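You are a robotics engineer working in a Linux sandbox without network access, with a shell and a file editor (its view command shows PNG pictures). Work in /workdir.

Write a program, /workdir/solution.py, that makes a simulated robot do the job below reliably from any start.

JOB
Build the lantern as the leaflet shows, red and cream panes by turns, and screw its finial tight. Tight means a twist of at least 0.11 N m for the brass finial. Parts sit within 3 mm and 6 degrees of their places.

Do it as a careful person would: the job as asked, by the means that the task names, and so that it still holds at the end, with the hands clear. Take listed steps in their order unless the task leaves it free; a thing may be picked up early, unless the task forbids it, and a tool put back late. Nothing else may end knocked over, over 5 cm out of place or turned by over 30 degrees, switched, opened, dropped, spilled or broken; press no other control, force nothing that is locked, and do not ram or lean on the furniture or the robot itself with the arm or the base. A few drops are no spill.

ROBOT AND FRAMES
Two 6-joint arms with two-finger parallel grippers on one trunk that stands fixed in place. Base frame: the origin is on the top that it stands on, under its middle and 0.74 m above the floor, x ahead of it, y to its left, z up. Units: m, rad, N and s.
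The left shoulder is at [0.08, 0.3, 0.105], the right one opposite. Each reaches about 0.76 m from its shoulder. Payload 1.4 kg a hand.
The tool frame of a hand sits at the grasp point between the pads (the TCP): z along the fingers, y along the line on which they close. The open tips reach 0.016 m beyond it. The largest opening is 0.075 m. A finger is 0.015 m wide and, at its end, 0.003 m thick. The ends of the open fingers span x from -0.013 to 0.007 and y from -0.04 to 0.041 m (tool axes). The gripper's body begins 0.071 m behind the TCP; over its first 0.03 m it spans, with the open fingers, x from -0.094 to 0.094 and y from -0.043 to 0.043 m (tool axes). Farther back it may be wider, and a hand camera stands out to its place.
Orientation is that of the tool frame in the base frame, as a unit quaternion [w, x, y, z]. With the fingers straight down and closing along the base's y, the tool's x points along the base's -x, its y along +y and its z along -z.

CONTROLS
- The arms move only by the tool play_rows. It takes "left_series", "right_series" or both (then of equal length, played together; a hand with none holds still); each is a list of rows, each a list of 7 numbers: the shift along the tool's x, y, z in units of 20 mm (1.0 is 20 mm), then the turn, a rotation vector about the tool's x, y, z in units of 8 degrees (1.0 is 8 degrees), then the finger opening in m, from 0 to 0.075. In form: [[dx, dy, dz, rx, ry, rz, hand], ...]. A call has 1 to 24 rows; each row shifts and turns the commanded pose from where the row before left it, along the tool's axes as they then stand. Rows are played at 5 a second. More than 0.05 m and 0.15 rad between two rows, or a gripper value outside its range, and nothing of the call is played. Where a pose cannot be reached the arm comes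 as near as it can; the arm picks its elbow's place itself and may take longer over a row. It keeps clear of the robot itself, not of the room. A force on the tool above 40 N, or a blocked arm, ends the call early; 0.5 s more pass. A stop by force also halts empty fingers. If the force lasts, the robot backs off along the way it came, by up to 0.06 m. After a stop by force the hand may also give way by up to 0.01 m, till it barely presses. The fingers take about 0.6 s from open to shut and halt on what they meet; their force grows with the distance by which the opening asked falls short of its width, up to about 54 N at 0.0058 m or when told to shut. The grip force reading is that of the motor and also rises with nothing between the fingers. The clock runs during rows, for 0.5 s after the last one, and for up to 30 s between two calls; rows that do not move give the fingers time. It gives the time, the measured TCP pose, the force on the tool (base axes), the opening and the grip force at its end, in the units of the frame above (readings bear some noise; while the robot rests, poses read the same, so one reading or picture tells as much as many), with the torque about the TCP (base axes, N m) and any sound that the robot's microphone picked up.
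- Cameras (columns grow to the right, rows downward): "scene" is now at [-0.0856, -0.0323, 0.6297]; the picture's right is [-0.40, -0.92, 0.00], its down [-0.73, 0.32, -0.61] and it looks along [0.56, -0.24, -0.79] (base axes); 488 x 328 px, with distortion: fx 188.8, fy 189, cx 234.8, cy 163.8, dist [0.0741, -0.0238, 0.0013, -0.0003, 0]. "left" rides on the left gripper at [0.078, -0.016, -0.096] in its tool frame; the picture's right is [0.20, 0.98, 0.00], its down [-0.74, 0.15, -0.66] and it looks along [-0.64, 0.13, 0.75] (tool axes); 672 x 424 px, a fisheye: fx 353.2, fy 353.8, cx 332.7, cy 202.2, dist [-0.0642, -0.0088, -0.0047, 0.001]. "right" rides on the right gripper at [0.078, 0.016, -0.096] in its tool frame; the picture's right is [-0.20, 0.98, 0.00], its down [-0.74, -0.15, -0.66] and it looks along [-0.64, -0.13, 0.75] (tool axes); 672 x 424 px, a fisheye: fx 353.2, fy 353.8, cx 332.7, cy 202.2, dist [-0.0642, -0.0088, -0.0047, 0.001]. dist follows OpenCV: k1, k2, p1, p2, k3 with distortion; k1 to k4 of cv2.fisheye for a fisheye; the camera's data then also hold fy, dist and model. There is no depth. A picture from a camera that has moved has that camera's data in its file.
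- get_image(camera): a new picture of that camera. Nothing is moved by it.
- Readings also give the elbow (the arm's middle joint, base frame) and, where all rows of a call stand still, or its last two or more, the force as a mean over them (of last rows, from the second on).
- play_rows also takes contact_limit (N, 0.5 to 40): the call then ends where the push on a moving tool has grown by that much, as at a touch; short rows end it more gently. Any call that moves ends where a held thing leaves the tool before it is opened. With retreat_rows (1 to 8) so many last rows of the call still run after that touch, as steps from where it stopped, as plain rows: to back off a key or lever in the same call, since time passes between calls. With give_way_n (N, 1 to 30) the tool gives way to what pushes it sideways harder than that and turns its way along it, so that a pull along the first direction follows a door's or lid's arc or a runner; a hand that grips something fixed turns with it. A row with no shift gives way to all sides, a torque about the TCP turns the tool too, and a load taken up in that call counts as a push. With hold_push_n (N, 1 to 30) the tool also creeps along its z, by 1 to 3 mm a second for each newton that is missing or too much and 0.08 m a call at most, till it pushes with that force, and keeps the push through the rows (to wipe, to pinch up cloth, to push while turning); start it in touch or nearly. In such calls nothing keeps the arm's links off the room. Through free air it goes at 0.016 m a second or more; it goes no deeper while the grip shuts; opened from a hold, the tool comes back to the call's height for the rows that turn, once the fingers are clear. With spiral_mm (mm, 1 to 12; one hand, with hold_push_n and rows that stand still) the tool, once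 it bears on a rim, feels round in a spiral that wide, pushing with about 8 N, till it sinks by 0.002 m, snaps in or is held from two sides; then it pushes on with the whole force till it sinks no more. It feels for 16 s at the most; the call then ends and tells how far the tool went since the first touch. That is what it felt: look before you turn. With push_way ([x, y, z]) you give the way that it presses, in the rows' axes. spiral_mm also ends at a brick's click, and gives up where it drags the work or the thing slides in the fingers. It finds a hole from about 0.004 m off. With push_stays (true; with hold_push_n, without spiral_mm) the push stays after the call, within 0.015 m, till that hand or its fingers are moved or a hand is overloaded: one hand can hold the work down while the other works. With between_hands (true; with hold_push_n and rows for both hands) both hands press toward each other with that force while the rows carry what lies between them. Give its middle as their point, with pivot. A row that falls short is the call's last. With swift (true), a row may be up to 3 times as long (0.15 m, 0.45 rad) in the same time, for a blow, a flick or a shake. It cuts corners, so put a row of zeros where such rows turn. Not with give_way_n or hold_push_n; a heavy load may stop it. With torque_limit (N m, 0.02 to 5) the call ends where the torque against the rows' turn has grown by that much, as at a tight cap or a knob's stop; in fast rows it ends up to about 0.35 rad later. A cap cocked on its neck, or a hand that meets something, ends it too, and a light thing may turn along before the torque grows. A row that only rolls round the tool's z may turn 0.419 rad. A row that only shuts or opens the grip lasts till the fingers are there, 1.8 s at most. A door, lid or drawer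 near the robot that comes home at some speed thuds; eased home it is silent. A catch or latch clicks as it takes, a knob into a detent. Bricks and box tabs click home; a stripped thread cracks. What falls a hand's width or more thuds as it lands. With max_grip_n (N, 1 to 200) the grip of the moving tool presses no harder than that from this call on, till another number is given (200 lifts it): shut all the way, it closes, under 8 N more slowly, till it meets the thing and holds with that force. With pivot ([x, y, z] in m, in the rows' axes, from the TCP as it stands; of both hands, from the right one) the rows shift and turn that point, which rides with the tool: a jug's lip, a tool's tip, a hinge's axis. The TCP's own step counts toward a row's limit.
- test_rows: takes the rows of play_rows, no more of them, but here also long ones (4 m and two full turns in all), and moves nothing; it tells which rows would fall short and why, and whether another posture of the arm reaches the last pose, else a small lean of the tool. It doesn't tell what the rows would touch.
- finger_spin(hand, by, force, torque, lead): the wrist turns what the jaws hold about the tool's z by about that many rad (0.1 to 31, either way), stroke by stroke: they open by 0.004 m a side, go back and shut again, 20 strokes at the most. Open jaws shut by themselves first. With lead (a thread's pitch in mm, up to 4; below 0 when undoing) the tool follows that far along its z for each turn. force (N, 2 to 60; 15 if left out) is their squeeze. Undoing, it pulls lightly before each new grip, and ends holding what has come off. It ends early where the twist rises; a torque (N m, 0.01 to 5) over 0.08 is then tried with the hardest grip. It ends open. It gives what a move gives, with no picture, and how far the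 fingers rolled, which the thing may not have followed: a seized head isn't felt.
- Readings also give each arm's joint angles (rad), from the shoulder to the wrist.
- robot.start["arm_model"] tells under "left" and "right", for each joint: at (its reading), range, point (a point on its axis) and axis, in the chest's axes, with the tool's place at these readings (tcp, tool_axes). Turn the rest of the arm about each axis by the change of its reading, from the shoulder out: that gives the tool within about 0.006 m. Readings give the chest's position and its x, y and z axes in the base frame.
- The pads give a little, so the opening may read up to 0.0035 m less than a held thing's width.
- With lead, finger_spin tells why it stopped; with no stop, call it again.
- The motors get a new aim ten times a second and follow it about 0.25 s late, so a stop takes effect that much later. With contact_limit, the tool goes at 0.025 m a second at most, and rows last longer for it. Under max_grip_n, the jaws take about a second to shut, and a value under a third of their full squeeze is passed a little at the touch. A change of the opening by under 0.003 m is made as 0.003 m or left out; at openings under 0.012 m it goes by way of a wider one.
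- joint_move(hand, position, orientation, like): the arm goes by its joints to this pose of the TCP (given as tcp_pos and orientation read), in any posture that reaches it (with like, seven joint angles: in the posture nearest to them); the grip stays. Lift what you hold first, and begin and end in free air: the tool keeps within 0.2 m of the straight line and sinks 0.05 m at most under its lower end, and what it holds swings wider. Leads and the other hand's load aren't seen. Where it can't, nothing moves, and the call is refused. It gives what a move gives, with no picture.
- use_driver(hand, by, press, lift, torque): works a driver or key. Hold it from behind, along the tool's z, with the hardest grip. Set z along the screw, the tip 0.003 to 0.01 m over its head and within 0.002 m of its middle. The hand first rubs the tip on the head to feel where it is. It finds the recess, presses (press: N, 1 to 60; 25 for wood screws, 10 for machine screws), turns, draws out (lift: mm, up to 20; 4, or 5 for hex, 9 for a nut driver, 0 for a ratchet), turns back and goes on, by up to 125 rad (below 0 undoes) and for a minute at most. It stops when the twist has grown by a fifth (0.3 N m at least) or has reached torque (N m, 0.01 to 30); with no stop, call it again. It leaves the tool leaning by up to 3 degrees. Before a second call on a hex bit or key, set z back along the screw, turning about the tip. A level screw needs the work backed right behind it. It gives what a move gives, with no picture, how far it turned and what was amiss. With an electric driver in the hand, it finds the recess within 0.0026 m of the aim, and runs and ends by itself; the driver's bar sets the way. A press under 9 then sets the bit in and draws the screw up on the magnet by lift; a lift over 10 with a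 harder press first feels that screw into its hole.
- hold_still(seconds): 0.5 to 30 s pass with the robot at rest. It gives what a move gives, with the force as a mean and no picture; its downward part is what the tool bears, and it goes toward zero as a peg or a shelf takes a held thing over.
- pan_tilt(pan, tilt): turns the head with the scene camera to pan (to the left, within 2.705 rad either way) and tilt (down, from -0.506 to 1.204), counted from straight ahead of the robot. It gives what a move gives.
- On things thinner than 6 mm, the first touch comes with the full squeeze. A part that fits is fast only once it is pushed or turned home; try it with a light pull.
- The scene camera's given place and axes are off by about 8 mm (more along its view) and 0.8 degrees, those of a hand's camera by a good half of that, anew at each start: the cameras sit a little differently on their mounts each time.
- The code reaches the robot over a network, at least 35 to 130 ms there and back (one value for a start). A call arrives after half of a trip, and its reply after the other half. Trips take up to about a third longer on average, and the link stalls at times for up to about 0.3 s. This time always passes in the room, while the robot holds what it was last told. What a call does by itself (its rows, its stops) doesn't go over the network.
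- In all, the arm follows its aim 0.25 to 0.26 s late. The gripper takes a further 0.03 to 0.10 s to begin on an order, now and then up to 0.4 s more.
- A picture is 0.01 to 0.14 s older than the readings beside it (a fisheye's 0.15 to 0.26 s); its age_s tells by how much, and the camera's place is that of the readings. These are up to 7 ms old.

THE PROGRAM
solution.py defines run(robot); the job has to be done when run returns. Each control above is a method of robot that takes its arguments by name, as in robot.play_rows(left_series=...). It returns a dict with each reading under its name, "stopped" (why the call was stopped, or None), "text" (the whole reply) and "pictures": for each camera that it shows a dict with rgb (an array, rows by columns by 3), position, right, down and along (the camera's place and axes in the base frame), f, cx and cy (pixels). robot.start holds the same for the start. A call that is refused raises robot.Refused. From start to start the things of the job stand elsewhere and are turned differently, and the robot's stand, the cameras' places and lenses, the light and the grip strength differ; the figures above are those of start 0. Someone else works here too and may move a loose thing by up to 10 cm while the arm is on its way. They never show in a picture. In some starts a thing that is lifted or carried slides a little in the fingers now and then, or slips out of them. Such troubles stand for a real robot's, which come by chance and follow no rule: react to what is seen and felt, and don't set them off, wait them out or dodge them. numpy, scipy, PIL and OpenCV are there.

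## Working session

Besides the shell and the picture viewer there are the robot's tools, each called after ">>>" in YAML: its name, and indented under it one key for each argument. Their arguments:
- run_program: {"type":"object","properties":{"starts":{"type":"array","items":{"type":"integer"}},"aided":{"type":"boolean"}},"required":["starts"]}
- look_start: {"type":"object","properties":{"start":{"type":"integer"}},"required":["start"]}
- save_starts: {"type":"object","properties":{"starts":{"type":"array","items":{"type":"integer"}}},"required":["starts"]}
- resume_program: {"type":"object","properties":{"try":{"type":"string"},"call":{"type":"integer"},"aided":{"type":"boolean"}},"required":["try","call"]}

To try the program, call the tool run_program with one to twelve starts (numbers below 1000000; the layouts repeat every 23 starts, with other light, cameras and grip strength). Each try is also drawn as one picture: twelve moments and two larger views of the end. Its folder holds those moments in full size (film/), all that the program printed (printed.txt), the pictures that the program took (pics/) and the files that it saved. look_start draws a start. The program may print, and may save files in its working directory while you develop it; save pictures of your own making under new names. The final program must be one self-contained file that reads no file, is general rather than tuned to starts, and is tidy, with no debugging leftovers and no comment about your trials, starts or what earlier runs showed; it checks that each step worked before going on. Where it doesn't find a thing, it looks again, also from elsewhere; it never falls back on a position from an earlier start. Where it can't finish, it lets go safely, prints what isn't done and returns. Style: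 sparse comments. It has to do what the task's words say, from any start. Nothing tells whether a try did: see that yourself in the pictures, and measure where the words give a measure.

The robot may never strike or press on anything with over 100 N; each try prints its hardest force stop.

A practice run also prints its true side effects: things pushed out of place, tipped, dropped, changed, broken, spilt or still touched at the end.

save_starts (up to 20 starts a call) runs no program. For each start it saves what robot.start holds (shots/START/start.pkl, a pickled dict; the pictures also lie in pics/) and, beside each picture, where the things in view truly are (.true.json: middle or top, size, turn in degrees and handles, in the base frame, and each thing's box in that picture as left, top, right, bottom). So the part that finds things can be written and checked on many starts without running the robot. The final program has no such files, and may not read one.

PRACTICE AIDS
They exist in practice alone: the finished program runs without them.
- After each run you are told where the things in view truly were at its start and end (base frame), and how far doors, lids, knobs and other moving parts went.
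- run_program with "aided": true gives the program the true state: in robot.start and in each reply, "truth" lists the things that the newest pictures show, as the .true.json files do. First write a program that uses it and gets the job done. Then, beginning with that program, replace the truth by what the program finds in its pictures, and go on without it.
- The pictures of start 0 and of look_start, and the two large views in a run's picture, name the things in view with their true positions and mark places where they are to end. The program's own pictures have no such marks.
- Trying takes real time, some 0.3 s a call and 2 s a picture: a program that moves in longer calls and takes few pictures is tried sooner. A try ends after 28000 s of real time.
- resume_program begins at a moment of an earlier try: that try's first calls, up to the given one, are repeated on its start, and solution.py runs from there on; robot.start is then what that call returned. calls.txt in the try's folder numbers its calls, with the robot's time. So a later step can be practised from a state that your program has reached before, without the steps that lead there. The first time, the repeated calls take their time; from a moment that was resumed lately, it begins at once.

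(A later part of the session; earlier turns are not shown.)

```bash
cd /workdir; sed -n 553,1035p solution.py
```

```text
# ---------------------------------------------------------------- the parts

BASE_R, SOCKET_R, SOCKET_TOP, FLOOR, RING_TOP = 0.0919, 0.072, 0.031, 0.019, 0.028
SLOT_R, SLOT_FLOOR = SOCKET_R * np.cos(30 * DEG), 0.018
POST_LENGTH, CANDLE_TOP, FINIAL_R = 0.146, 0.0455, 0.0125
ROOF_Z, HUB_R, HUB_TOP, STUD_TOP = 0.153, 0.0148, 0.058, 0.068
PANE = np.array([0.005, 0.052, 0.132])


def socket_place(k):
    return flat(0, 0, k * 60 * DEG) @ pose((SOCKET_R, 0, FLOOR))


def slot_place(k):
    """x points outwards, through the pane."""
    return flat(0, 0, (k * 60 + 30) * DEG) @ pose((SLOT_R, 0, SLOT_FLOOR))


def corners(r, count):
    return np.array([r * bearing(2 * np.pi * k / count)[:2] for k in range(count)])


def hexagon_balls(r, z, radius):
    c = np.c_[corners(r, 6), np.full(6, z)]
    return np.vstack([strung(c[k - 1], c[k], 2 + int(r / 0.012), radius)[1:] for k in range(6)])


def make_base():
    m = Model()
    m.balls = np.vstack([hexagon_balls(BASE_R - 0.003, 0.004, 0.004), hexagon_balls(0.079, 0.022, 0.007)])
    m.tinted = m.balls[:, :3]
    m.circle((0, 0, RING_TOP), 0.0192, TO_BRASS, 36)
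    m.circle((0, 0, RING_TOP), 0.0231, -TO_BRASS, 36)
    m.prism((0, 0), BASE_R, 0, BASE_R, 0.007, 6)
    m.prism((0, 0), 0.086, 0, 0.086, FLOOR, 6)
    for k in range(6):
        c = socket_place(k)[:3, 3] * [1, 1, 0]
        m.circle(c + SOCKET_TOP * Z, 0.0040, BRIGHTER, 12)
        m.circle(c + SOCKET_TOP * Z, 0.009, ANY, 14)
        m.prism(c, 0.009, 0, 0.009, SOCKET_TOP)
        t = slot_place(k)
        top = SOCKET_TOP - SLOT_FLOOR - 0.0002
        for s in (-1, 1):
            ends = np.array([[0, -0.025, top], [0, 0.025, top]])
            m.line(*apply(t, ends + X * s * 0.003), t[:3, 0] * s, BRIGHTER, 7)
            m.line(*apply(t, ends + X * s * 0.00625), t[:3, 0] * s, ANY, 6)
            m.box((s * 0.0046 - 0.0016, -0.027, 0), (s * 0.0046 + 0.0016, 0.027, top), t)
        a, b = bearing(k * 60 * DEG), bearing((k + 1) * 60 * DEG)
        for r, z, step in ((BASE_R, 0.0008, GREENER), (BASE_R, 0.007, ANY), (0.0865, FLOOR, ANY)):
            m.line(a * r + z * Z, b * r + z * Z, t[:3, 0] - (z < 0.001) * Z, step, 8)
    return m


# A finger in the tool's axes: z, then the x of its slanted edge and its thickness.
FINGER = np.array([[0.016, -0.005, 0.0027], [0.007, -0.0115, 0.0047], [-0.0105, -0.028, 0.008],
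                   [-0.023, -0.040, 0.013], [-0.036, -0.062, 0.019], [-0.056, -0.094, 0.027],
                   [-0.066, -0.094, 0.027]])
FINGER_BACK = 0.007


def finger_corners(opening, s):
    return np.array([[[x, s * (opening / 2 + y), z] for x in (FINGER_BACK, edge) for y in (0, thick)]
                     for z, edge, thick in FINGER])


def blind_out_hand(pic, tool, opening, margin, fingers=(-1, 1)):
    """Marks the pixels that the hand itself covers."""
    parts = [np.array([[x, y, -0.06] for x in np.linspace(-0.094, 0.012, 6) for y in np.linspace(-0.07, 0.07, 9)]
                      + [[0.012, y, -0.1] for y in np.linspace(-0.07, 0.07, 9)])]
    for s in fingers:
        c = finger_corners(opening, s)
        parts += [np.vstack(pair) for pair in zip(c, c[1:])]
    pic.blind = np.zeros_like(pic.blind)
    for points in parts:
        cv2.fillConvexPoly(pic.blind, cv2.convexHull(np.rint(pic.project(apply(tool, points))).astype(np.int32)), 1)
    pic.blind = cv2.dilate(pic.blind, cv2.getStructuringElement(cv2.MORPH_ELLIPSE, (2 * margin + 1,) * 2))


def between_fingers(pic):
    """The picture as it shows a held part, which stands in front of the far finger."""
    view = copy.copy(pic)
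    blind_out_hand(view, pic.tool, pic.width, 3, (1,))
    return view


def blind_out(pic, balls, margin=3):
    uv = pic.project(balls[:, :3])
    reach = pic.f[0] * balls[:, 3] / np.linalg.norm(balls[:, :3] - pic.pose[:3, 3], axis=1) + margin
    points = (uv[:, None] + reach[:, None, None] * corners(1.0, 8)).reshape(-1, 2)
    cv2.fillConvexPoly(pic.blind, cv2.convexHull(np.rint(points).astype(np.int32)), 1)


def make_fingers(opening):
    m = Model()
    for s in (-1, 1):
        c = finger_corners(opening, s)
        for i, count in ((0, 5), (1, 8), (2, 5), (3, 5)):
            m.line(c[i, 1], c[i + 1, 1], s * Y, ANY, count)
        m.line(c[0, 0], c[0, 1], Z, ANY, 3)
        for i, count in ((0, 4), (1, 8)):
            m.line(c[i, 2], c[i + 1, 2], -s * Y, ANY, count)
    return m


def make_post():
    m = Model()
    half = [(1.75, 0), (3.85, 4), (3.85, 12), (6.3, 12)]
    m.lathe(half + [(r, 146 - z) for r, z in half[::-1]], BLUER + 0.3 * GREENER, 0.005)
    for end, s, tag in ((0.0, 1, 0), (POST_LENGTH, -1, HEAD)):
        m.circle((0, 0, end + s * 0.0174), 0.00645, -TO_BRASS, 20, tag, -s * Z)
        m.circle((0, 0, end + s * 0.02075), 0.00645, -TO_BRASS, 20, tag, s * Z)
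    m.balls = np.vstack([strung(0.018 * Z, 0.128 * Z, 14, 0.0065), strung(0.004 * Z, 0.142 * Z, 24, 0.004)])
    m.tinted = spaced(0 * Z, POST_LENGTH * Z, 30)
    return m


def make_pane(to_silk=None, proud=0.0):
    m = Model()
    x, y, z, frame, rail = PANE[0] / 2, PANE[1] / 2, PANE[2], 0.004, 0.015
    m.box((-x, -y, 0), (x, y, z))
    for s, w in itertools.product((-1, 1), repeat=2):
        end = z * (w > 0)
        m.crease((s * x, w * y, 0), (s * x, w * y, z), s * X, w * Y, GREENER, 16)
        m.crease((s * x, -y, end), (s * x, y, end), s * X, w * Z, GREENER, 10)
        m.crease((-x, s * y, end), (x, s * y, end), s * Y, w * Z, GREENER, 4)
        if to_silk is not None:
            face, inner, end = s * (x + proud), y - frame, z - frame if w > 0 else rail
            m.line((face, w * inner, rail), (face, w * inner, z - frame), -w * Y, to_silk, 16, SILK)
            m.line((face, -inner, end), (face, inner, end), -w * Z, to_silk, 10, SILK)
    m.balls = np.vstack([strung((0, w, x), (0, w, z - x), 13, x) for w in np.linspace(x - y, y - x, 6)])
    m.tinted = m.balls[(np.abs(m.balls[:, 1]) > y - frame) | (m.balls[:, 2] < rail) | (m.balls[:, 2] > z - frame), :3]
    return m


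def make_candle():
    m = Model("white")
    m.lathe([(19, 0), (19, CANDLE_TOP / MM)], ANY, 0.005)
    m.circle((0, 0, CANDLE_TOP), 0.019, -Z, 36)
    m.round(0.0043, 0.0523, 0.001, 0.066, BLUER, 4)
    m.rim(0.0043, 0.0523, (1, -0.4), (1, 0.25), BLUER, 12)
    m.prism((0, 0), 0.0035, CANDLE_TOP, 0.002, 0.066, 6)
    m.balls = np.vstack([strung((*p, 0.002), (*p, CANDLE_TOP - 0.002), 4, 0.002) for p in corners(0.017, 12)]
                        + [[0, 0, 0.06, 0.006]])
    m.tinted = m.balls[:-1, :3]
    return m


def make_roof():
    m = Model()
    under, eave = 0.013, 0.017
    ribs = [(0.024, 0.037), (0.0483, 0.0259), (0.085, 0.0187)]
    m.prism((0, 0), BASE_R, under, BASE_R, eave, 6)
    m.prism((0, 0), BASE_R - 0.001, eave, 0.0483, 0.025, 6)
    m.prism((0, 0), 0.0483, 0.025, 0.024, 0.036, 6)
    m.prism((0, 0), HUB_R, under, HUB_R, HUB_TOP, 16)
    m.prism((0, 0), 0.0017, HUB_TOP, 0.0017, STUD_TOP, 6)
    m.circle((0, 0, HUB_TOP), HUB_R, ANY, 28)
    m.circle((0, 0, 0.0361), HUB_R, BRIGHTER, 20)
    m.round(HUB_R, 0.0361, HUB_R, HUB_TOP, BRIGHTER, 5)
    m.round(0.0021, HUB_TOP, 0.0021, STUD_TOP, -TO_BRASS, 4)
    for k in range(6):
        a, b, out = bearing(k * 60 * DEG), bearing((k + 1) * 60 * DEG), bearing((k * 60 + 30) * DEG)
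        for (r0, z0), (r1, z1) in zip(ribs, ribs[1:]):
            m.rod(a * r0 + z0 * Z, a * r1 + z1 * Z, 0.00086, -TO_BRASS, 6)
        m.crease(a * BASE_R + eave * Z, b * BASE_R + eave * Z, out, Z + 0.2 * out, GREENER, 12)
        m.crease(a * BASE_R + under * Z, b * BASE_R + under * Z, out, -Z, GREENER, 12)
        m.prism(a * SOCKET_R, 0.009, 0, 0.009, under, 6)
        m.box((-0.005, -0.03, 0), (0.005, 0.03, under), shifted(slot_place(k), -Z * SLOT_FLOOR))
    m.balls = np.vstack([hexagon_balls(BASE_R - 0.002, 0.015, 0.003), hexagon_balls(SOCKET_R + 0.002, 0.007, 0.007),
                         hexagon_balls(0.05, 0.02, 0.007), hexagon_balls(0.025, 0.025, 0.012)])
    m.tinted = m.balls[:, :3]
    return m


def make_finial():
    m = Model("brass")
    profile = [(12.7, 0), (12.7, 12), (9, 12), (11.6, 17.5), (11.9, 20.5), (6, 27.5), (7.2, 31.2), (0.5, 41.5)]
    m.lathe(profile, BLUER, 0.003)
    m.circle((0, 0, 0), 0.0031, BRIGHTER, 10)
    m.balls = np.array([(*p, 0.002, 0.002) for p in corners(0.0107, 10)] + [(0, 0, 0.02, 0.012), (0, 0, 0.035, 0.006)])
    m.tinted = np.vstack([m.balls[:10, :3], spaced(0.01 * Z, 0.038 * Z, 10)])
    return m


def make_rack(half, stock):
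    m = Model()
    for model, t in stock:
        m.include(model, t)
    m.box(np.multiply(half, [-1, -1, 0]), half)
    return m


def make_pane_rack(stock):
    m = make_rack((0.128, 0.036, 0.015), stock)
    for t in PANE_PLACES:
        if all(length(gap(t, taken)[:3]) > 0.01 for _, taken in stock):
            mouth = t[:3, 3] + 0.012 * Z
            for s in (-1, 1):
                side, end = mouth + s * 0.0027 * X, mouth + s * 0.0274 * Y
                m.line(side - 0.027 * Y, side + 0.027 * Y, s * X, BRIGHTER, 8)
                m.line(end - 0.0018 * X, end + 0.0018 * X, s * Y, BRIGHTER, 4)
    return m


BASE, POST, CANDLE, ROOF, FINIAL = make_base(), make_post(), make_candle(), make_roof(), make_finial()
RED, CREAM, ANY_PANE = make_pane(REDDER, 0.0004), make_pane(GREENER), make_pane()
POST_PLACES = [pose((x, y, 0.002)) for x in (-0.023, 0.023) for y in (-0.046, 0, 0.046)]
PANE_PLACES = [pose(((k - 2.5) * 0.045, 0, 0.003)) for k in range(6)]
POST_RACK = make_rack((0.039, 0.065, 0.014), [(POST, t) for t in POST_PLACES])
PANE_RACK = make_pane_rack([(ANY_PANE, t) for t in PANE_PLACES])


# ---------------------------------------------------------------- the arm

class Trouble(Exception):
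    """A step did not come off."""


CAMERA = {"right": pose((0.0783, 0.0162, -0.0965), rot([-0.5155, -0.632, 1.6894])),
          "left": pose((0.0783, -0.0162, -0.0965), rot([-0.5994, -0.4882, 1.3036]))}

# What differs from the readings, with its usual value and its spread.
OFFSETS, MOUNT, STAND, BACKLASH, SAG = slice(0, 6), slice(6, 12), slice(12, 15), slice(15, 21), slice(21, 25)
USUAL = np.r_[np.zeros(15), np.array([0.12, 0.05, 0.02, 0.05, 0.07, 0.12, 1.3, -1.4, 4.7, 3.8]) * DEG]
SPREAD = np.r_[0.05 * DEG, [2.5 * DEG] * 5, [5 * MM] * 3, [0.7 * DEG] * 3, 2 * MM, [1.2 * DEG] * 2,
               [0.06 * DEG] * 6, [0.8 * DEG] * 4]
STIFFNESS = np.array([80.0, 80.0, 80.0, 10.0, 10.0, 10.0])
SHAKE = np.r_[[0.6 * MM] * 3, [0.14 * DEG] * 3]
OPEN = 0.075


def jacobian(side, q, point=None):
    t, points, axes = chain(side, q)
    return np.vstack([np.cross(axes, (t[:3, 3] if point is None else point) - points).T, axes.T])


def leeway(q):
    """How far motor angles stay within their ranges; a stretched elbow leaves the wrist less pitch."""
    bend = max(q[2] - 14 * DEG, 0.1)
    return min((q - JOINT_RANGE[:, 0]).min(), (JOINT_RANGE[:, 1] - q).min(), JOINT_RANGE[3, 1] - 0.028 / bend - q[3])


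class Arm:
    """One arm, with the difference between its motors' readings and its true pose."""

    def __init__(self, robot, side):
        self.robot, self.side = robot, side
        self.errors, self.origin, self.doubt = USUAL.copy(), np.eye(4), 0.04
        self.slack = np.zeros(6)
        self.q = None
        self.read(robot.start)
        self.aim = None
        self.opening, self.load, self.gains = OPEN, 0.0, np.ones(3)

    def read(self, reply):
        get = lambda name: np.array(reply[f"{self.side}_{name}"], float)
        self.pass_through(get("joint angles")[[0, 1, 3, 4, 5, 6]])
        self.reply = reply
        self.force, self.width = get("contact_force"), float(get("gripper_width"))

    def pass_through(self, q):
        if self.q is not None:
            self.slack = np.clip(self.slack - (q - self.q) / (0.15 * DEG), -1, 1)
        self.q = q

    def links(self, q, slack=0.0, errors=None, levers=None):
        errors = self.errors if errors is None else errors
        levers = jacobian(self.side, q)[2] if levers is None else levers
        return q + errors[OFFSETS] + errors[BACKLASH] * slack - np.r_[0, errors[SAG], 0] * levers

    def stand(self, errors=None):
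        z, roll, pitch = (self.errors if errors is None else errors)[STAND]
        return self.origin @ pose(Z * z, rot([roll, pitch, 0.0]))

    def tool_at(self, q, slack=0.0, errors=None, levers=None):
        return self.stand(errors) @ forward(self.side, self.links(q, slack, errors, levers))

    def mount(self, errors=None):
        return nudged(CAMERA[self.side], (self.errors if errors is None else errors)[MOUNT])

    @property
    def tool(self):
        return self.tool_at(self.q, self.slack)

    def motors(self, tool):
        """Motor angles for a true tool pose, and how far they stay within their ranges."""
        links, room = inverse(self.side, inv(self.stand()) @ tool)
        q = 2 * links - self.links(links)
        return q, min(room + 0.1, leeway(q))

    def bulk(self, q, width):
        """Boxes around the arm's links and its hand."""
        t, p, _ = chain(self.side, self.links(q))
        t, p, spread = self.stand() @ t, apply(self.stand(), p), width / 2 + 0.027
        boxes = [((-0.094, -0.045, -0.2), (0.102, 0.045, -0.06), t),
                 ((-0.094, -spread, -0.06), (0.007, spread, -0.03), t),
                 ((-0.05, 0.011 - spread, -0.03), (0.007, spread - 0.011, 0.016), t)]
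        boxes += [((-0.048, -0.048, -0.04), (0.048, 0.048, length(b - a) + 0.04), pose(a, rot(swing(Z, b - a))))
                  for a, b in zip(p[1:], p[2:5])]
        return [box_solid(np.subtract(low, self.doubt), np.add(high, self.doubt), t) for low, high, t in boxes]

    def picture(self, margin=4):
        pic = Picture(self.robot.get_image(camera=self.side)["pictures"][self.side])
        pic.q, pic.slack, pic.width = self.q, self.slack, self.width
        pic.balance(self.gains)
        self.place(pic, margin)
        return pic

    def place(self, pic, margin=4):
        pic.tool = self.tool_at(pic.q, pic.slack)
        pic.pose = pic.tool @ self.mount()
        blind_out_hand(pic, pic.tool, pic.width, margin)

    def friction(self, q):
        """How far each command lies from its joint at ease, and how far beyond that it must go to move it."""
        levers = jacobian(self.side, q)[2]
        return (levers * (np.array([0, 0.5, 0.9, 0, 3.7, 0]) * DEG + self.load / STIFFNESS),
                np.maximum([0.36, 0.35, 0.95, 0.8, 0.66, 0.8], np.abs(levers) * [0, 3.7, 0, 7.5, 0, 0]) * DEG)

    def sync(self):
        """Makes the commanded pose known again; right by the robot's own body it can only be guessed."""
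        q = np.clip(self.q + self.friction(self.q)[0], JOINT_RANGE[:, 0] + 0.01, JOINT_RANGE[:, 1] - 0.01)
        t = forward(self.side, q)
        x, y, z, w = Rotation.from_matrix(t[:3, :3]).as_quat()
        try:
            self.read(self.robot.joint_move(hand=self.side, position=t[:3, 3].tolist(), orientation=[w, x, y, z],
                                            like=np.insert(q, 2, 0.0).tolist()))
            self.aim = q
        except self.robot.Refused:
            self.aim = q if self.aim is None else self.aim

    def play(self, aims, pace=1.0, rest=3, **options):
        """Leads the command through motor angles, in rows as long as the pace allows."""
        if self.aim is None:
            self.sync()
        rows, q, last = [], self.aim, forward(self.side, self.aim)
        for aim in aims:
            aim = np.clip(aim, JOINT_RANGE[:, 0] + 0.002, JOINT_RANGE[:, 1] - 0.002)
            marks = [forward(self.side, q + (aim - q) * k / 4) for k in range(5)]
            steps = np.array([gap(a, b) for a, b in zip(marks, marks[1:])]) * 4
            count = int(np.ceil(max(np.linalg.norm(steps[:, :3], axis=1).max() / 0.04,
                                    np.linalg.norm(steps[:, 3:], axis=1).max() / 0.135, 1e-6) / pace))
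            for k in range(count):
                t = forward(self.side, q + (aim - q) * (k + 1) / count)
                d = gap(last, t)
                rows.append([*(d[:3] / 0.02), *(d[3:] / (8 * DEG)), self.opening])
                last = t
            q = aim
        rows += [[0.0] * 6 + [self.opening]] * rest
        self.aim = q
        for k in range(0, len(rows), 24):
            series = {f"{self.side}_series": [[float(v) for v in row] for row in rows[k:k + 24]]}
            self.read(self.robot.play_rows(**series, **options))
            if self.reply["stopped"] or "out of reach" in self.reply["text"]:
                self.aim = None
                return False
        return True

    def lead(self, path):
        """Commands that make the sticky joints follow motor angles."""
        aims, last, side = [], self.q, np.zeros(6)
        for q in path:
            moves = np.abs(q - last) > 0.08 * DEG
            side = np.where(moves, np.sign(q - last), side)
            last = np.where(moves, q, last)
            ease, band = self.friction(q)
            aims.append(q + ease + side * band)
        return aims

    def follow(self, path, pace=1.0, **options):
        if self.aim is None:
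            self.sync()
        aims = self.lead(path)
        for q in path[:-1]:
            self.pass_through(q)
        return self.play(aims, pace, **options)

    def slide(self, tool, step=0.01, **options):
        """Goes to a tool pose in a straight line."""
        return self.follow([self.motors(t)[0] for t in between(self.tool, tool, step)], **options)

    def inch(self, step):
        """Urges some joints on by a little, and leaves the others at ease."""
        if self.aim is None:
            self.sync()
        ease, band = self.friction(self.q)
        way = np.sign(step)
        lag = np.maximum((self.aim - self.q - ease) * way, 0.72 * band)
        return self.play([self.q + ease + way * (lag + 0.05 * DEG) + 0.7 * step], rest=0)

    def settle(self, tool, near=0.25 * DEG, tries=8):
        """Brings each joint near its angle for a tool pose."""
        goal = inverse(self.side, inv(self.stand()) @ tool)[0]
        for _ in range(tries):
            miss = goal - self.links(self.q, self.slack)
            miss[np.abs(miss) < near * np.array([0.6, 1.4, 1.6, 1, 1, 1])] = 0
            if not miss.any() or not self.inch(miss):
                return

    def arc(self, place):
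        """The way that the shoulder alone moves a place, for each metre of height."""
        way = jacobian(self.side, self.q, place)[:3, 1]
        return way / min(way[2], -0.08) * [1, 1, 0] + Z

    def steer(self, tip, goal, near, tries=14):
        """Brings a point of the tool near a goal: across the fingers, along them, and in height."""
        across = unit(self.tool[:3, 1] * [1, 1, 0])
        axes = np.array([across, np.cross(Z, across)])
        axes = np.vstack([axes - np.outer(axes @ self.arc(goal), Z), Z]) / np.asarray(near)[:, None]
        joints, last, before = [0, 1, 3], 0.0, self.tool
        for _ in range(tries):
            if length(gap(before, self.tool)[3:]) > 2.8 * DEG:
                raise Trouble("something is in the hand's way")
            place = apply(self.tool, tip)
            miss = axes @ (goal - place)
            if max(length(miss[:2]), abs(miss[2])) < 1:
                return True
            levers = axes @ jacobian(self.side, self.q, place)[:3]
            if last * np.linalg.solve(levers[:, joints], miss)[2] < 0:
                joints[2] = 5 - joints[2]
            wanted = np.linalg.solve(levers[:, joints], miss)
            step = np.zeros(6)
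            step[joints] = wanted * (np.linalg.norm(levers[:, joints] * wanted, axis=0) > 0.55)
            last = step[joints[2]] or last
            if not self.inch(step):
                break
        return False

    def lower(self, tip, height):
        """Lets a point of the tool down lightly by the shoulder alone; false where something bears it first."""
        stalls = 0
        while apply(self.tool, tip)[2] > height:
            before = apply(self.tool, tip)[2]
            ease, band = self.friction(self.q)
            ease[1] += 1.45 * band[1] + (0.15 + 0.2 * stalls) * DEG
            moved = self.play([self.q + ease], rest=0) and before - apply(self.tool, tip)[2] > 0.0004
            stalls = 0 if moved else stalls + 1
            if stalls == 4 or stalls >= 2 and self.force[2] > 2.2:
                return False
        return True

    def relax(self):
        self.play([self.q + self.friction(self.q)[0]], rest=0)

    def grip(self, opening, **options):
        self.opening = opening
        self.play([], **options)
        return self.width


def between(a, b, step):
    d = gap(a, b)
    count = int(np.ceil(max(length(d[:3]), 0.15 * length(d[3:]), 1e-6) / step))
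    return [nudged(a, d * (k + 1) / count) for k in range(count)]


def calibrate(arm, sightings, fingers):
    """Fits the arm's errors to lists of (picture, fit), one for each thing that lies flat on the table."""
    sights = [(k, p, jacobian(arm.side, p.q)[2], inv(p.pose) @ same_turn(f.pose, seen[0][1].pose),
               np.linalg.inv(np.linalg.cholesky(np.linalg.inv(f.info / 4 + np.eye(6)) + np.diag(SHAKE ** 2))))
              for k, seen in enumerate(sightings) for p, f in seen]
    count = len(USUAL)

    def misses(x):
        errors, places = x[:count], [flat(*v) for v in x[count:].reshape(-1, 3)]
        mount = arm.mount(errors)
        rows = [weight @ gap(inv(arm.tool_at(p.q, p.slack, errors, levers) @ mount) @ places[k], seen)
                for k, p, levers, seen, weight in sights]
        rows = [r / (1 + r @ r / 16) ** 0.25 for r in rows]
        rows += [gap(mount, seen) / np.r_[[1.0 * MM] * 3, [0.6 * DEG] * 3] for seen in fingers]
        return np.concatenate(rows + [(errors - USUAL) / SPREAD])

    places = [np.r_[seen[0][1].pose[:2, 3], heading(seen[0][1].pose[:3, 0])] for seen in sightings]
    x = least_squares(misses, np.concatenate([arm.errors] + places), ftol=1e-3,
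                      x_scale=np.r_[SPREAD, np.full(3 * len(places), 0.02)]).x
    arm.errors, arm.doubt = x[:count], 0.0
    return [flat(*v) for v in x[count:].reshape(-1, 3)]


# ---------------------------------------------------------------- finding the parts
```

```bash
cd /workdir; sed -n 1032,1545p solution.py
```

```text
# ---------------------------------------------------------------- finding the parts

def table_colour(pics):
    points = np.array([(x, y, 0) for x in np.arange(0.1, 0.45, 0.01) for y in np.arange(-0.5, 0.1, 0.01)])
    return np.median(np.vstack([pic.sample(uv)[pic.usable(uv)] for pic in pics for uv in [pic.project(points)]]), 0)


def spot_base(pic):
    """Finds the base by the wood inside its ring, in a picture whose pose may be degrees off."""
    eye, best = pic.pose[:3, 3], None
    _, _, stats, centres = cv2.connectedComponentsWithStats(
        ((pic.tint("wood") > 0.9) & (pic.blind == 0)).astype(np.uint8), connectivity=4)
    for centre, (_, _, w, h, area) in zip(centres[1:], stats[1:]):
        p = pic.on_level(centre, RING_TOP)
        size = max(w, h) / pic.f[0] * length(p - eye)
        if not 0.027 < size < 0.052 or area < 0.65 * w * h or min(w, h) < 12:
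            continue
        poses = [flat(0, 0, yaw) @ pose(-Z * RING_TOP) for yaw in np.arange(0, 60, 3) * DEG]
        poses = [shifted(t, eye + (p - eye) * k) for k in np.arange(0.85, 1.16, 0.025) for t in poses]
        scores = np.concatenate([sweep(pic, BASE, poses[k::20], 3.0) for k in range(20)])
        k = int(scores.argmax())
        guess = poses[k % 13 * 20 + k // 13]
        f = fit(pic, BASE, guess, [0.012] * 3 + [0.06] * 3, (8, 6, 5, 4, 3, 3, 2, 2, 1.5))
        if f.seen > 150 and f.match > 0.6 and (best is None or f.match > best.match):
            best = f
    return best


def same_turn(t, like, period=60 * DEG):
    """The pose of a symmetric part, numbered the way that is nearest to another."""
    d = heading((inv(like) @ t)[:3, 0])
    return t @ flat(0, 0, wrap(d, period) - d)


def camera_on_hand(side, pics):
    """The camera's pose in the tool's axes, as the fingers in pictures of the open hand show it."""
    views = []
    for pic in pics:
        view = copy.copy(pic)
        view.pose, view.blind = CAMERA[side], np.zeros_like(pic.blind)
        views.append(view)
    model = make_fingers(pics[0].width)
    steps = np.arange(-15, 15.1, 1.5) * MM
    poses = [pose(CAMERA[side][:3, :3] @ (a, b, c)) for a in steps for b in steps for c in (-0.01, 0, 0.01)]
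    start = poses[int(sum(sweep(v, model, poses, 3.0, around=np.eye(4)) for v in views).argmax())]
    f = fit(views, model, np.eye(4), [0.006] * 3 + [0.012] * 3, (8, 6, 5, 4, 3, 2, 2), start=start)
    return [inv(f.pose) @ CAMERA[side]] if f.match > 0.4 else []


class TableMap:
    """What pictures say about the materials at each place over the table."""
    STEP, LOW, SIZE = 0.003, np.array([-0.08, -0.8]), (260, 370)

    def __init__(self, pics, doubt=0.5):
        self.pics, self.doubt, self.levels = pics, doubt, {}
        self.grid = np.stack(np.meshgrid(*map(np.arange, self.SIZE), indexing="ij"), -1) * self.STEP + self.LOW

    def level(self, tint, z):
        if (tint, z) not in self.levels:
            points = np.dstack([self.grid, np.full(self.SIZE, z)]).astype(np.float32)
            total, weight = np.zeros(self.SIZE), np.full(self.SIZE, float(self.doubt))
            for pic in self.pics:
                uv = pic.project(points)
                w = pic.usable(uv) / (((points - pic.pose[:3, 3]) ** 2).sum(-1) + 0.02)
                total += w * pic.sample(uv, pic.tint(tint))
                weight += w
            self.levels[tint, z] = (total / weight).astype(np.float32)
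        return self.levels[tint, z]

    def mean(self, image, offsets):
        """At each place, the image's mean over points that lie so far from it."""
        cells = np.rint(np.asarray(offsets)[:, :2] / self.STEP).astype(int)
        reach = np.abs(cells).max()
        kernel = np.zeros((2 * reach + 1,) * 2, np.float32)
        np.add.at(kernel, tuple((cells + reach).T), 1 / len(cells))
        return cv2.filter2D(image, -1, kernel, borderType=cv2.BORDER_CONSTANT)

    def spot(self, tint, z, inner, outer):
        image = self.level(tint, z)
        return self.mean(image, hoops(0, inner)) - self.mean(image, hoops(outer, outer + 0.012))

    def peaks(self, score, count, spacing, taken=(), least=0.1):
        score = np.where(np.linalg.norm(self.grid - shoulder("right")[:2], axis=-1) < 0.6, score, -1)
        for place, radius in taken:
            score[np.linalg.norm(self.grid - place[:2], axis=-1) < radius] = -1
        for _ in range(count):
            cell = np.unravel_index(score.argmax(), score.shape)
            if score[cell] < least:
                return
            yield self.grid[cell], cell
            score[np.linalg.norm(self.grid - self.grid[cell], axis=-1) < spacing] = -1

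    def pattern(self, layers, count):
        """The best flat poses for (image, points, weight) layers that are the same after a half turn."""
        yaws = np.arange(-90, 90, 3) * DEG
        scores = np.array([sum(w * self.mean(image, points @ rot(Z * yaw)[:2, :2].T) for image, points, w in layers)
                           for yaw in yaws])
        return [flat(*p, yaws[scores[(slice(None),) + cell].argmax()])
                for p, cell in self.peaks(scores.max(0), count, 0.02)]


def hoops(inner, outer):
    return np.array([r * bearing(a)[:2] for r in np.linspace(inner, outer, 5)
                     for a in np.linspace(0, 2 * np.pi, 1 + int(r / 0.0006), endpoint=False)])


def clearest(pics, model, t, others, count):
    merit = [len(outline(p, model, t, others)) / (0.15 + length(p.pose[:3, 3] - t[:3, 3])) for p in pics]
    return [pics[k] for k in np.argsort(merit)[::-1][:count] if merit[k] > 0]


def confirm(pics, model, guesses, spread, others=(), least=40, views=3, reach=2):
    """Fits a model in the clearest pictures, each from the best of some guesses; the best fit comes first."""
    found, steps = [], np.arange(-reach, reach + 1) * 0.0027
    shifts = np.array([pose((x, y, 0)) for x in steps for y in steps])
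    for pic in clearest(pics, model, guesses[0], others, views):
        scores = [sweep(pic, model, shifts @ t, 2.5, others) for t in guesses]
        k, n = np.unravel_index(np.argmax(scores), np.shape(scores))
        f = fit(pic, model, shifts[n] @ guesses[k], spread, (5, 4, 3, 3, 2, 2, 1.5), others)
        if f.seen >= least:
            found.append((pic, f))
    return sorted(found, key=lambda s: -s[1].match * min(1.0, s[1].seen / (2.0 * least)))


def best_of(candidates, enough, least, views=2):
    """The first candidate that surely fits, or else the one that fits best."""
    best, most = None, least
    for found in candidates:
        merit = np.mean([f.match for _, f in found[:views]] + [least] * (len(found) < views))
        if found and merit > most:
            best, most = found[0][1].pose, merit
        if most > enough:
            break
    return best


ON_TABLE = np.r_[8 * MM, 8 * MM, 2 * MM, 0.5 * DEG, 0.5 * DEG, 5 * DEG]
ON_ITS_SIDE = np.r_[2 * MM, 8 * MM, 8 * MM, 12 * DEG, 1.5 * DEG, 1 * DEG]
SLID = np.r_[4 * MM, 0.2 * MM, 5 * MM, 0.1 * DEG, 6 * DEG, 0.1 * DEG]


def find_hexagon(table, model, others, taken):
    score = table.spot("wood", 0.02, 0.072, 0.105)
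    return best_of((confirm(table.pics, model, [flat(*p, yaw * DEG) for yaw in range(0, 60, 4)], ON_TABLE, others, 100)
                    for p, _ in table.peaks(score, 6, 0.015, taken, 0.3)), 0.65, 0.4)


def find_candle(table, others, taken):
    score = table.spot("white", CANDLE_TOP, 0.017, 0.026) + table.spot("brass", 0.054, 0.004, 0.01)
    return best_of((confirm(table.pics, CANDLE, [flat(*p)], ON_TABLE, others, 35, reach=3)
                    for p, _ in table.peaks(score, 8, 0.02, taken)), 0.75, 0.55)


def lying(model, place, yaw):
    """The pose of a part on its side; its x points down."""
    height = (model.balls[:, 0] + model.balls[:, 3]).max()
    return flat(*place[:2], yaw, height) @ pose(r=rot(Y * 90 * DEG)) @ pose(-model.middle)


def find_finial(table, others, taken):
    def poses(p):
        yield [lying(FINIAL, p, yaw * DEG) @ pose(Z * 0.004) for yaw in range(0, 360, 15)], ON_ITS_SIDE
        yield [flat(*p)], ON_TABLE

    score = table.spot("brass", 0.013, 0.009, 0.027)
    return best_of((confirm(table.pics, FINIAL, guesses, spread, others, 22, reach=5)
                    for p, _ in table.peaks(score, 10, 0.025, taken) for guesses, spread in poses(p)), 0.8, 0.62)


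def find_post_rack(table):
    wood = sum(table.level("wood", z) for z in (0.06, 0.09, 0.12)) / 3
    layers = [(wood, np.vstack([t[:2, 3] + hoops(inner, outer) for t in POST_PLACES]), weight)
              for inner, outer, weight in ((0, 0.004, 1), (0.014, 0.022, -1))]
    return best_of((confirm(table.pics, POST_RACK, [t], ON_TABLE, (), 100) for t in table.pattern(layers, 4)), 0.6, 0.4)


def find_pane_rack(table):
    def bars(dx, ys):
        return np.array([t[:2, 3] + (x, y) for t in PANE_PLACES for x in dx for y in ys])

    across = np.linspace(-0.024, 0.024, 17)
    wood, top = sum(table.level("wood", z) for z in (0.06, 0.09, 0.12)) / 3, table.level("wood", 0.132)
    layers = [(wood, bars([0], [-0.024, 0.024]), 1), (top, bars([0], across), 1),
              (top, bars([-0.02, 0.02], across), -1), (wood, bars([0], [-0.038, 0.038]), -1)]
    fits = [confirm(table.pics, PANE_RACK, [t], ON_TABLE, (), 100, 5) for t in table.pattern(layers, 1)]
    rack = best_of(fits, 1.0, 0.3)
    if rack is None:
        return None

    def stands(k):
        poses = [rack @ PANE_PLACES[0] @ pose(X * 0.045 * k, rot(Y * a * DEG)) for a in range(-4, 5)]
        return sum(sweep(pic, ANY_PANE, poses, 2.5) for pic in table.pics).max()

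    # The row fits nearly as well when it is off by one pane.
    return rack @ pose(X * 0.045 * (np.convolve([stands(k) for k in range(-1, 7)], np.ones(6), "valid").argmax() - 1))


def lying_strays(table, model):
    """Rough poses of a part that lies flat, on the table or on a rack."""
    t = lying(model, np.zeros(2), 0)
    balls = moved_balls(model.balls, t)
    box = ((np.abs(balls[:, :2]) + balls[:, 3:]).max(0) + 0.008) * np.array([[1, 1], [-1, 1], [-1, -1], [1, -1]])
    around = np.vstack([spaced(a, b, int(length(a - b) / 0.003)) for a, b in zip(box, np.roll(box, 1, 0))])
    return [shifted(place @ t, Z * z) for z in (0.0, 0.015) for image in [table.level(model.tint, t[2, 3] + z)]
            for place in table.pattern([(image, apply(t, model.tinted)[:, :2], 1), (image, around, -1)], 2)]


def leaning_strays(table, model, near):
    """Rough poses of a part that stands or leans in any way, the likeliest first."""
    cell = np.array([table.STEP, table.STEP, 0.005])
    first, heights = np.r_[table.LOW, cell[2] / 2], np.arange(cell[2] / 2, 0.16, cell[2])
    volume = np.dstack([table.level(model.tint, z) for z in heights])
    blurred = functools.lru_cache(None)(lambda size: gaussian_filter(volume, size * MM / cell, mode="nearest"))
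    contrast = functools.lru_cache(None)(lambda blur: blurred(blur - 1.5) - 0.7 * blurred(20))

    def score(poses, blur, _):
        points = model.tinted @ poses[:, :3, :3].transpose(0, 2, 1) + poses[:, None, :3, 3]
        values = map_coordinates(contrast(blur), np.moveaxis((points - first) / cell, -1, 0), order=1, mode="nearest")
        z = points[..., 2]
        return 3 * (values - 60 * np.abs(z - z.clip(heights[0], heights[-1]))).mean(1) - 6 * z.min(1)

    options, covered = [], np.full((1, 3), np.inf)
    far, low = 0.5 * np.linalg.norm(table.grid - near[:2], axis=-1), contrast(5) - 1.5 * heights
    for p, at in table.peaks(low.max(2) - far, 30, 0.025, least=-1):
        t = pose(np.r_[p, heights[low[at].argmax()]] - model.middle)
        if len(options) < 12 and (len(options) < 2 or np.linalg.norm(covered[:, :2] - p, axis=1).min() > 0.012):
            for wide in (1.0, 0.3):
                t = narrow_down(score, t, pose(apply(t, model.middle)), np.repeat([0.03, 1.6], 3) * wide, 8000)[0]
            options.append((score(t[None], 2.5, None)[0] / 3 - far[at], t))
            covered = np.vstack([covered, apply(t, model.balls[:, :3])])
    return [t for _, t in sorted(options, key=lambda o: -o[0])]


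def strays(pics, model, known, near):
    """Rough poses of a part, from its tint where the known balls don't account for it."""
    views, distinct = [copy.copy(pic) for pic in pics], []
    for view in views:
        view.blind = view.blind.copy()
        for balls in known:
            blind_out(view, balls, 2)
    table = TableMap(views, 15)
    for t in lying_strays(table, model) + leaning_strays(table, model, near):
        if all(length(apply(t - other, model.middle)) > 0.008 for other in distinct):
            distinct.append(t)
    return distinct[:9]


def at_rest(model, t):
    """The pose on the table that is most like another, upright or lying."""
    middle = apply(t, model.middle)
    return flat(*middle[:2], heading(t[:3, 0])) if abs(t[2, 2]) > 0.8 else lying(model, middle, heading(t[:3, 2]))


def refine(pics, model, t, others):
    """The match and the pose of a model whose rough pose may be off in any way, from several pictures at once."""
    def score(poses, blur, best):
        return sum((sweep(pic, model, poses, 0.6 * blur, others, best) for pic in pics), np.zeros(len(poses)))

    pics, options = clearest(pics, model, t, others, 5), []
    starts = (t, np.repeat([4 * MM, 4 * DEG], 3), 0.0), (at_rest(model, t), ON_TABLE * 0.6, 0.05)
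    for rough, deviations, bonus in starts:
        frame = pose(apply(rough, model.middle))
        for guess in (rough, rough @ upended(model)):
            guess = narrow_down(score, guess, frame, deviations, 600)[0]
            root = spread_at(frame, deviations / 2, guess)
            best = fit(pics, model, guess, root @ root.T, (4, 3, 2, 2, 1.5), others).pose
            root = spread_at(frame, 1.5 * SHAKE, best)
            fits = [fit(pic, model, best, root @ root.T, (3, 2, 2, 1.5), others) for pic in pics]
            match = sum(f.match * f.seen for f in fits) / (sum(f.seen for f in fits) + 25)
            if model is CANDLE:
                match += 0.4 * flame_seen(pics, best) - 0.1
            options.append((match + bonus + 0.03 * best[2, 2], best))
    return max(options, key=lambda o: o[0])


def flame_seen(pics, t):
    """Only its flame tells the candle's ends apart."""
    points, body = apply(t, spaced(0.05 * Z, 0.06 * Z, 5)), [moved_solid(CANDLE.solids[0], t)]
    tints = [pic.sample(uv, pic.tint("brass"))[pic.usable(uv) & ~hidden(points, pic.pose[:3, 3], body)]
             for pic in pics for uv in [pic.project(points)]]
    return sum(map(sum, tints)) / (sum(map(len, tints)) + 1)


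def upended(model):
    return turned(np.eye(4), Y * np.pi, model.middle)


def redness(pics, t, others):
    """How much of a pane's silk looks red."""
    shares = []
    for pic in pics:
        eye = apply(inv(t), pic.pose[:3, 3])
        points = apply(t, [[np.sign(eye[0]) * PANE[0] / 2, y, z] for y in (-0.012, 0, 0.012)
                           for z in np.linspace(0.03, 0.12, 10)])
        uv = pic.project(points)
        ok = pic.usable(uv) & ~hidden(points, pic.pose[:3, 3], others, 0.004)
        if abs(eye[0]) > 0.2 * length(eye - 0.1 * Z):
            shares += list(pic.sample(uv, pic.tint("red"))[ok])
    return float(np.mean(shares)) if len(shares) > 5 else np.nan


def near_edge(pic, t):
    """The way from a pane's middle to its edge on the camera's side, in its own axes."""
    return Y * np.sign(apply(inv(t), pic.pose[:3, 3])[1])


def foot_shift(pic, t):
    """How far towards the camera a held pane's foot is seen against the table, or None."""
    steps, near = np.arange(-0.016, 0.016, 0.00025), near_edge(pic, t)
    uv = pic.project(apply(t, [[near * (PANE[1] / 2 + u) + X * x * MM for x in range(-2, 3)] for u in steps]))
    uv = uv[:np.r_[pic.usable(uv, 1).all(1), False].argmin()]
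    if len(uv) < 3:
        return None
    runs = np.flatnonzero(np.diff(np.r_[False, pic.sample(uv, pic.tint("wood")).max(1) > 0.2, False])).reshape(-1, 2)
    end = runs[np.diff(runs).argmax(), 1] if len(runs) else 0
    if end == len(uv):
        return None
    first = max(end - 6, 0)
    return steps[first + np.gradient(pic.sample(uv)[..., 1].min(1))[first:first + 14].argmax()]


def pane_has_slid(pic, t):
    """The camera sees a held pane edge on, so only the ends of its near edge tell."""
    edge, drops = near_edge(pic, t) * PANE[1] / 2, np.arange(-0.003, 0.012, 0.0002)
    uv = pic.project(apply(t, [[edge + (x, 0, PANE[2] - d) for x in (-MM, 0, MM)] for d in drops]))
    tones = np.log(pic.sample(uv).mean(1) + 8)
    steps = np.linalg.norm(tones[6:] - tones[:-6], axis=1) * pic.usable(uv[:-6]).all(1)
    if steps.max() > 0.4 and drops[steps.argmax() + 3] > 0.003:
        return True
    shift = foot_shift(pic, t)
    return bool(pic.usable(pic.project(apply(t, edge)), 5)) if shift is None else abs(shift) > 0.0024


def knocked(pics, post, others):
    """The pose of a post whose head isn't seen over its socket, or else None."""
    leans = np.array([(a, b, 0) for a in range(-11, 12) for b in range(-11, 12)]) * DEG
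    poses = np.array([post @ turned(np.eye(4), v, 0.012 * Z) for v in leans])
    scores = [s for s in (sweep(pic, POST, poses, 3.0, others, post, HEAD) for pic in pics) if s.any()]
    if not scores:
        return None
    score = np.mean(scores, 0) - 0.5 * np.linalg.norm(leans, axis=1)
    return None if score.max() > 0.08 and length(leans[score.argmax()]) < 2.5 * DEG else poses[score.argmax()]


# ---------------------------------------------------------------- keeping clear

@functools.lru_cache(64)
def hand_balls(opening):
    """Balls (x, y, z, radius) that outline the hand, in the tool's axes."""
    rows = []
    for s in (-1, 1):
        c = finger_corners(opening, s)
        for i in range(len(c)):
            count = 2 + int((FINGER_BACK - FINGER[i, 1]) / 0.014)
            rows += [strung(c[i, 0], c[i, 2], count), strung(c[i, 1], c[i, 3], count)]
            if i:
                rows += [strung(c[i - 1, k], c[i, k], n)[1:-1] for k, n in enumerate((3, 3, 6, 3))]
    rows += [strung((-0.084, y, -0.074), (0.002, y, -0.074), 5, 0.012) for y in np.linspace(-0.04, 0.04, 5)]
    rows += [strung((-0.01, 0, -0.1), (0.07, 0.016, -0.1), 5, 0.007), [[0.083, 0.016, -0.1, 0.019]],
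             strung((-0.044, 0, -0.11), (-0.044, 0, -0.17), 3, 0.038)]
    return np.vstack(rows)


# The robot keeps the flanks of its hand this far off its own shoulder.
FLANKS = np.array([[-0.044, -0.06, -0.075, 0.035], [-0.044, 0.06, -0.075, 0.035]])


def beside(balls, a, b):
    """The least distance of balls from a line between two points."""
    t = np.clip((balls[:, :3] - a) @ (b - a) / length(b - a) ** 2, 0, 1)
    return float((np.linalg.norm(balls[:, :3] - a - np.outer(t, b - a), axis=1) - balls[:, 3]).min())


class Room:
    """Convex solids on the table, and what the hand carries."""

    def __init__(self, arm, solids, load=None, opening=None):
        self.arm, self.stand, self.load = arm, arm.stand(), load
        self.stacks = {count: np.float32(np.vstack([s for s in solids if len(s) == count]) * [1, 1, 1, -1])
                       for count in set(map(len, solids))}
        hand = hand_balls(round(arm.opening if opening is None else opening, 3)) * [1, SIGN[arm.side], 1, 1]
        self.balls = np.vstack([FLANKS, hand] + ([] if load is None else [load]))

    def gaps(self, balls, table=True):
        points = np.ones((4, len(balls)), np.float32)
        points[:3] = balls[:, :3].T
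        gaps = [(planes @ points).reshape(-1, count, len(balls)).max(1).min(0) for count, planes in self.stacks.items()]
        return np.min(gaps + [points[2]] * table, 0) - balls[:, 3]

    def clearance(self, q):
        t, p, _ = chain(self.arm.side, self.arm.links(q))
        hand = moved_balls(self.balls, self.stand @ t)
        p = apply(self.stand, p)
        limbs = [strung(p[1], p[2], 8, 0.034)[2:], strung(p[2], p[3], 8, 0.036), strung(p[3], p[4], 3, 0.04)]
        own = min(beside(hand, p[1], p[2]), beside(hand, p[0] * [1, 1, 0], p[0] + 0.02 * Z)) - 0.046
        return min(float(self.gaps(np.vstack([hand[len(FLANKS):]] + limbs)).min()), own, length(p[4] - p[1]) - 0.125)

    def route(self, start, goal, margin):
        """Motor angles that lead from start to goal, or None."""
        ends = [(q, min(self.clearance(q), margin) - 0.002) for q in (start, goal)]

        def free(a, b):
            t, span = 0.0, apart(a, b)
            while t < 1:
                q = a + (b - a) * t
                spare = self.clearance(q) - min([margin] + [c + 0.12 * apart(q, e) for e, c in ends])
                if spare < 0:
                    return False
                t += max(spare, 0.008) / (span + 1e-9)
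            return True

        if free(start, goal):
            return [goal]
        rng = np.random.default_rng(0)
        path = self.explore(start, goal, free, rng)
        if path and self.load is not None:
            paths = [path] + [self.explore(start, goal, free, rng, rise) for rise in (0.2, 0.4)]
            path = min((self.lowered(p, free, rng, 200) for p in paths if p), key=lambda p: p[0])[1]
            path = self.lowered(path, free, rng, 600)[1]
        return path and path[1:]

    def explore(self, start, goal, free, rng, rise=1.0):
        trees = [[(start, None)], [(goal, None)]]
        for n in range(1200):
            q = self.sample(rng, start, goal, min(1.0, 0.3 + n / 100), rise)
            if q is None:
                continue
            joined = []
            for tree in trees:
                near = sorted(tree, key=lambda node: apart(node[0], q))[:3]
                parent = next((node for node in near if free(node[0], q)), None)
                if parent is not None:
                    tree.append((q, parent))
                    joined.append(tree[-1])
            if len(joined) == 2:
                return shortened(lineage(joined[0])[::-1] + lineage(joined[1])[1:], free)
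        return None

    def lowered(self, path, free, rng, tries):
        """Bends a path so that the load keeps low and near the straight way; gives its cost too."""
        def carried(q):
            return apply(self.arm.tool_at(q), self.load[:, :3].mean(0))

        def toll(q):
            return 1 + beside(np.r_[carried(q), 0][None], *ends) / 0.02 + (0.04 / max(self.clearance(q), MM)) ** 2

        def cost(qs, tolls):
            return sum((apart(a, b) * (s + t)) ** 2 for a, b, s, t in zip(qs, qs[1:], tolls, tolls[1:]))

        path, ends = list(path), (carried(path[0]), carried(path[-1]) + MM)
        while len(path) < 8:
            k = np.argmax([apart(a, b) for a, b in zip(path, path[1:])])
            path.insert(k + 1, (path[k] + path[k + 1]) / 2)
        tolls = [toll(q) for q in path]
        for k in rng.integers(1, len(path) - 1, tries):
            a, old, b = path[k - 1:k + 2]
            q = old + rng.uniform() ** 2 * (0.5 * (a + b) - old + rng.normal(0, 0.12, 6))
            near = [tolls[k - 1], toll(q), tolls[k + 1]]
            better = cost([a, q, b], near) < cost([a, old, b], tolls[k - 1:k + 2])
            if better and leeway(q) > 0.03 and free(a, q) and free(q, b):
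                path[k], tolls[k] = q, near[1]
        return cost(path, tolls), path

    def sample(self, rng, start, goal, wide, rise):
        t = self.arm.tool_at(start + (goal - start) * np.clip(rng.uniform(-0.4, 1.4), 0, 1))
        p = t[:3, 3] + wide * np.r_[rng.normal(0, 0.07, 2), rise * rng.uniform(-0.02, 0.2)]
        t = pose(p, rot(bearing(bearing_from(self.arm.side, p) - 90 * DEG) * rng.uniform(-5, 45) * DEG * wide * rise)
                 @ rot(Z * rng.normal(0, 0.6 * wide)) @ t[:3, :3])
        q, room = self.arm.motors(t)
        return q if room > 0.02 and self.clearance(q) > 0.004 else None


def apart(a, b):
    """At most how far any point of the hand moves between two sets of motor angles."""
    return length((a - b) * [0.5, 0.5, 0.5, 0.4, 0.35, 0.15])


def lineage(node):
    return [node[0]] + (lineage(node[1]) if node[1] is not None else [])


def shortened(path, free):
    for _ in range(2):
        path = [q for a, b in zip(path, path[1:]) for q in (a, (a + b) / 2)] + path[-1:]
        out, i = [path[0]], 0
        while i < len(path) - 1:
            i = next((k for k in range(len(path) - 1, i + 1, -1) if free(path[i], path[k])), i + 1)
            out.append(path[i])
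        path = out
    return path


def eased(arm, tool):
    """The tool pose, leaned as little as the joints need to get there."""
    axis = bearing(bearing_from(arm.side, tool[:3, 3]) - 90 * DEG)
    leaned = [turned(tool, axis * a * DEG, tool[:3, 3]) for a in (0, 2, -2, 4, -4, 6, -6, 8, 10, 12, 14, 16)]
    return next((t for t in leaned if arm.motors(t)[1] > 0.02), tool)


def views_of(arm, point, distances):
    """Tool poses from which the camera sees a point in the open part of its picture."""
    around = bearing_from(arm.side, point)
    ray = arm.mount()[:3, :3] @ unit([0, -0.22, 1])
    for yaw, tilt, out, distance in itertools.product(range(-100, 101, 20), (-20, -5, 10, 25), (0, 10, 20), distances):
        r = rot(bearing(around - 90 * DEG) * out * DEG) @ hand_axes(around + yaw * DEG, tilt * DEG)
        yield pose(point - r @ (arm.mount()[:3, 3] + ray * distance), r)


# ---------------------------------------------------------------- the workplace

class Part:
    """A loose part with its pose, or one that sits on a host."""
```

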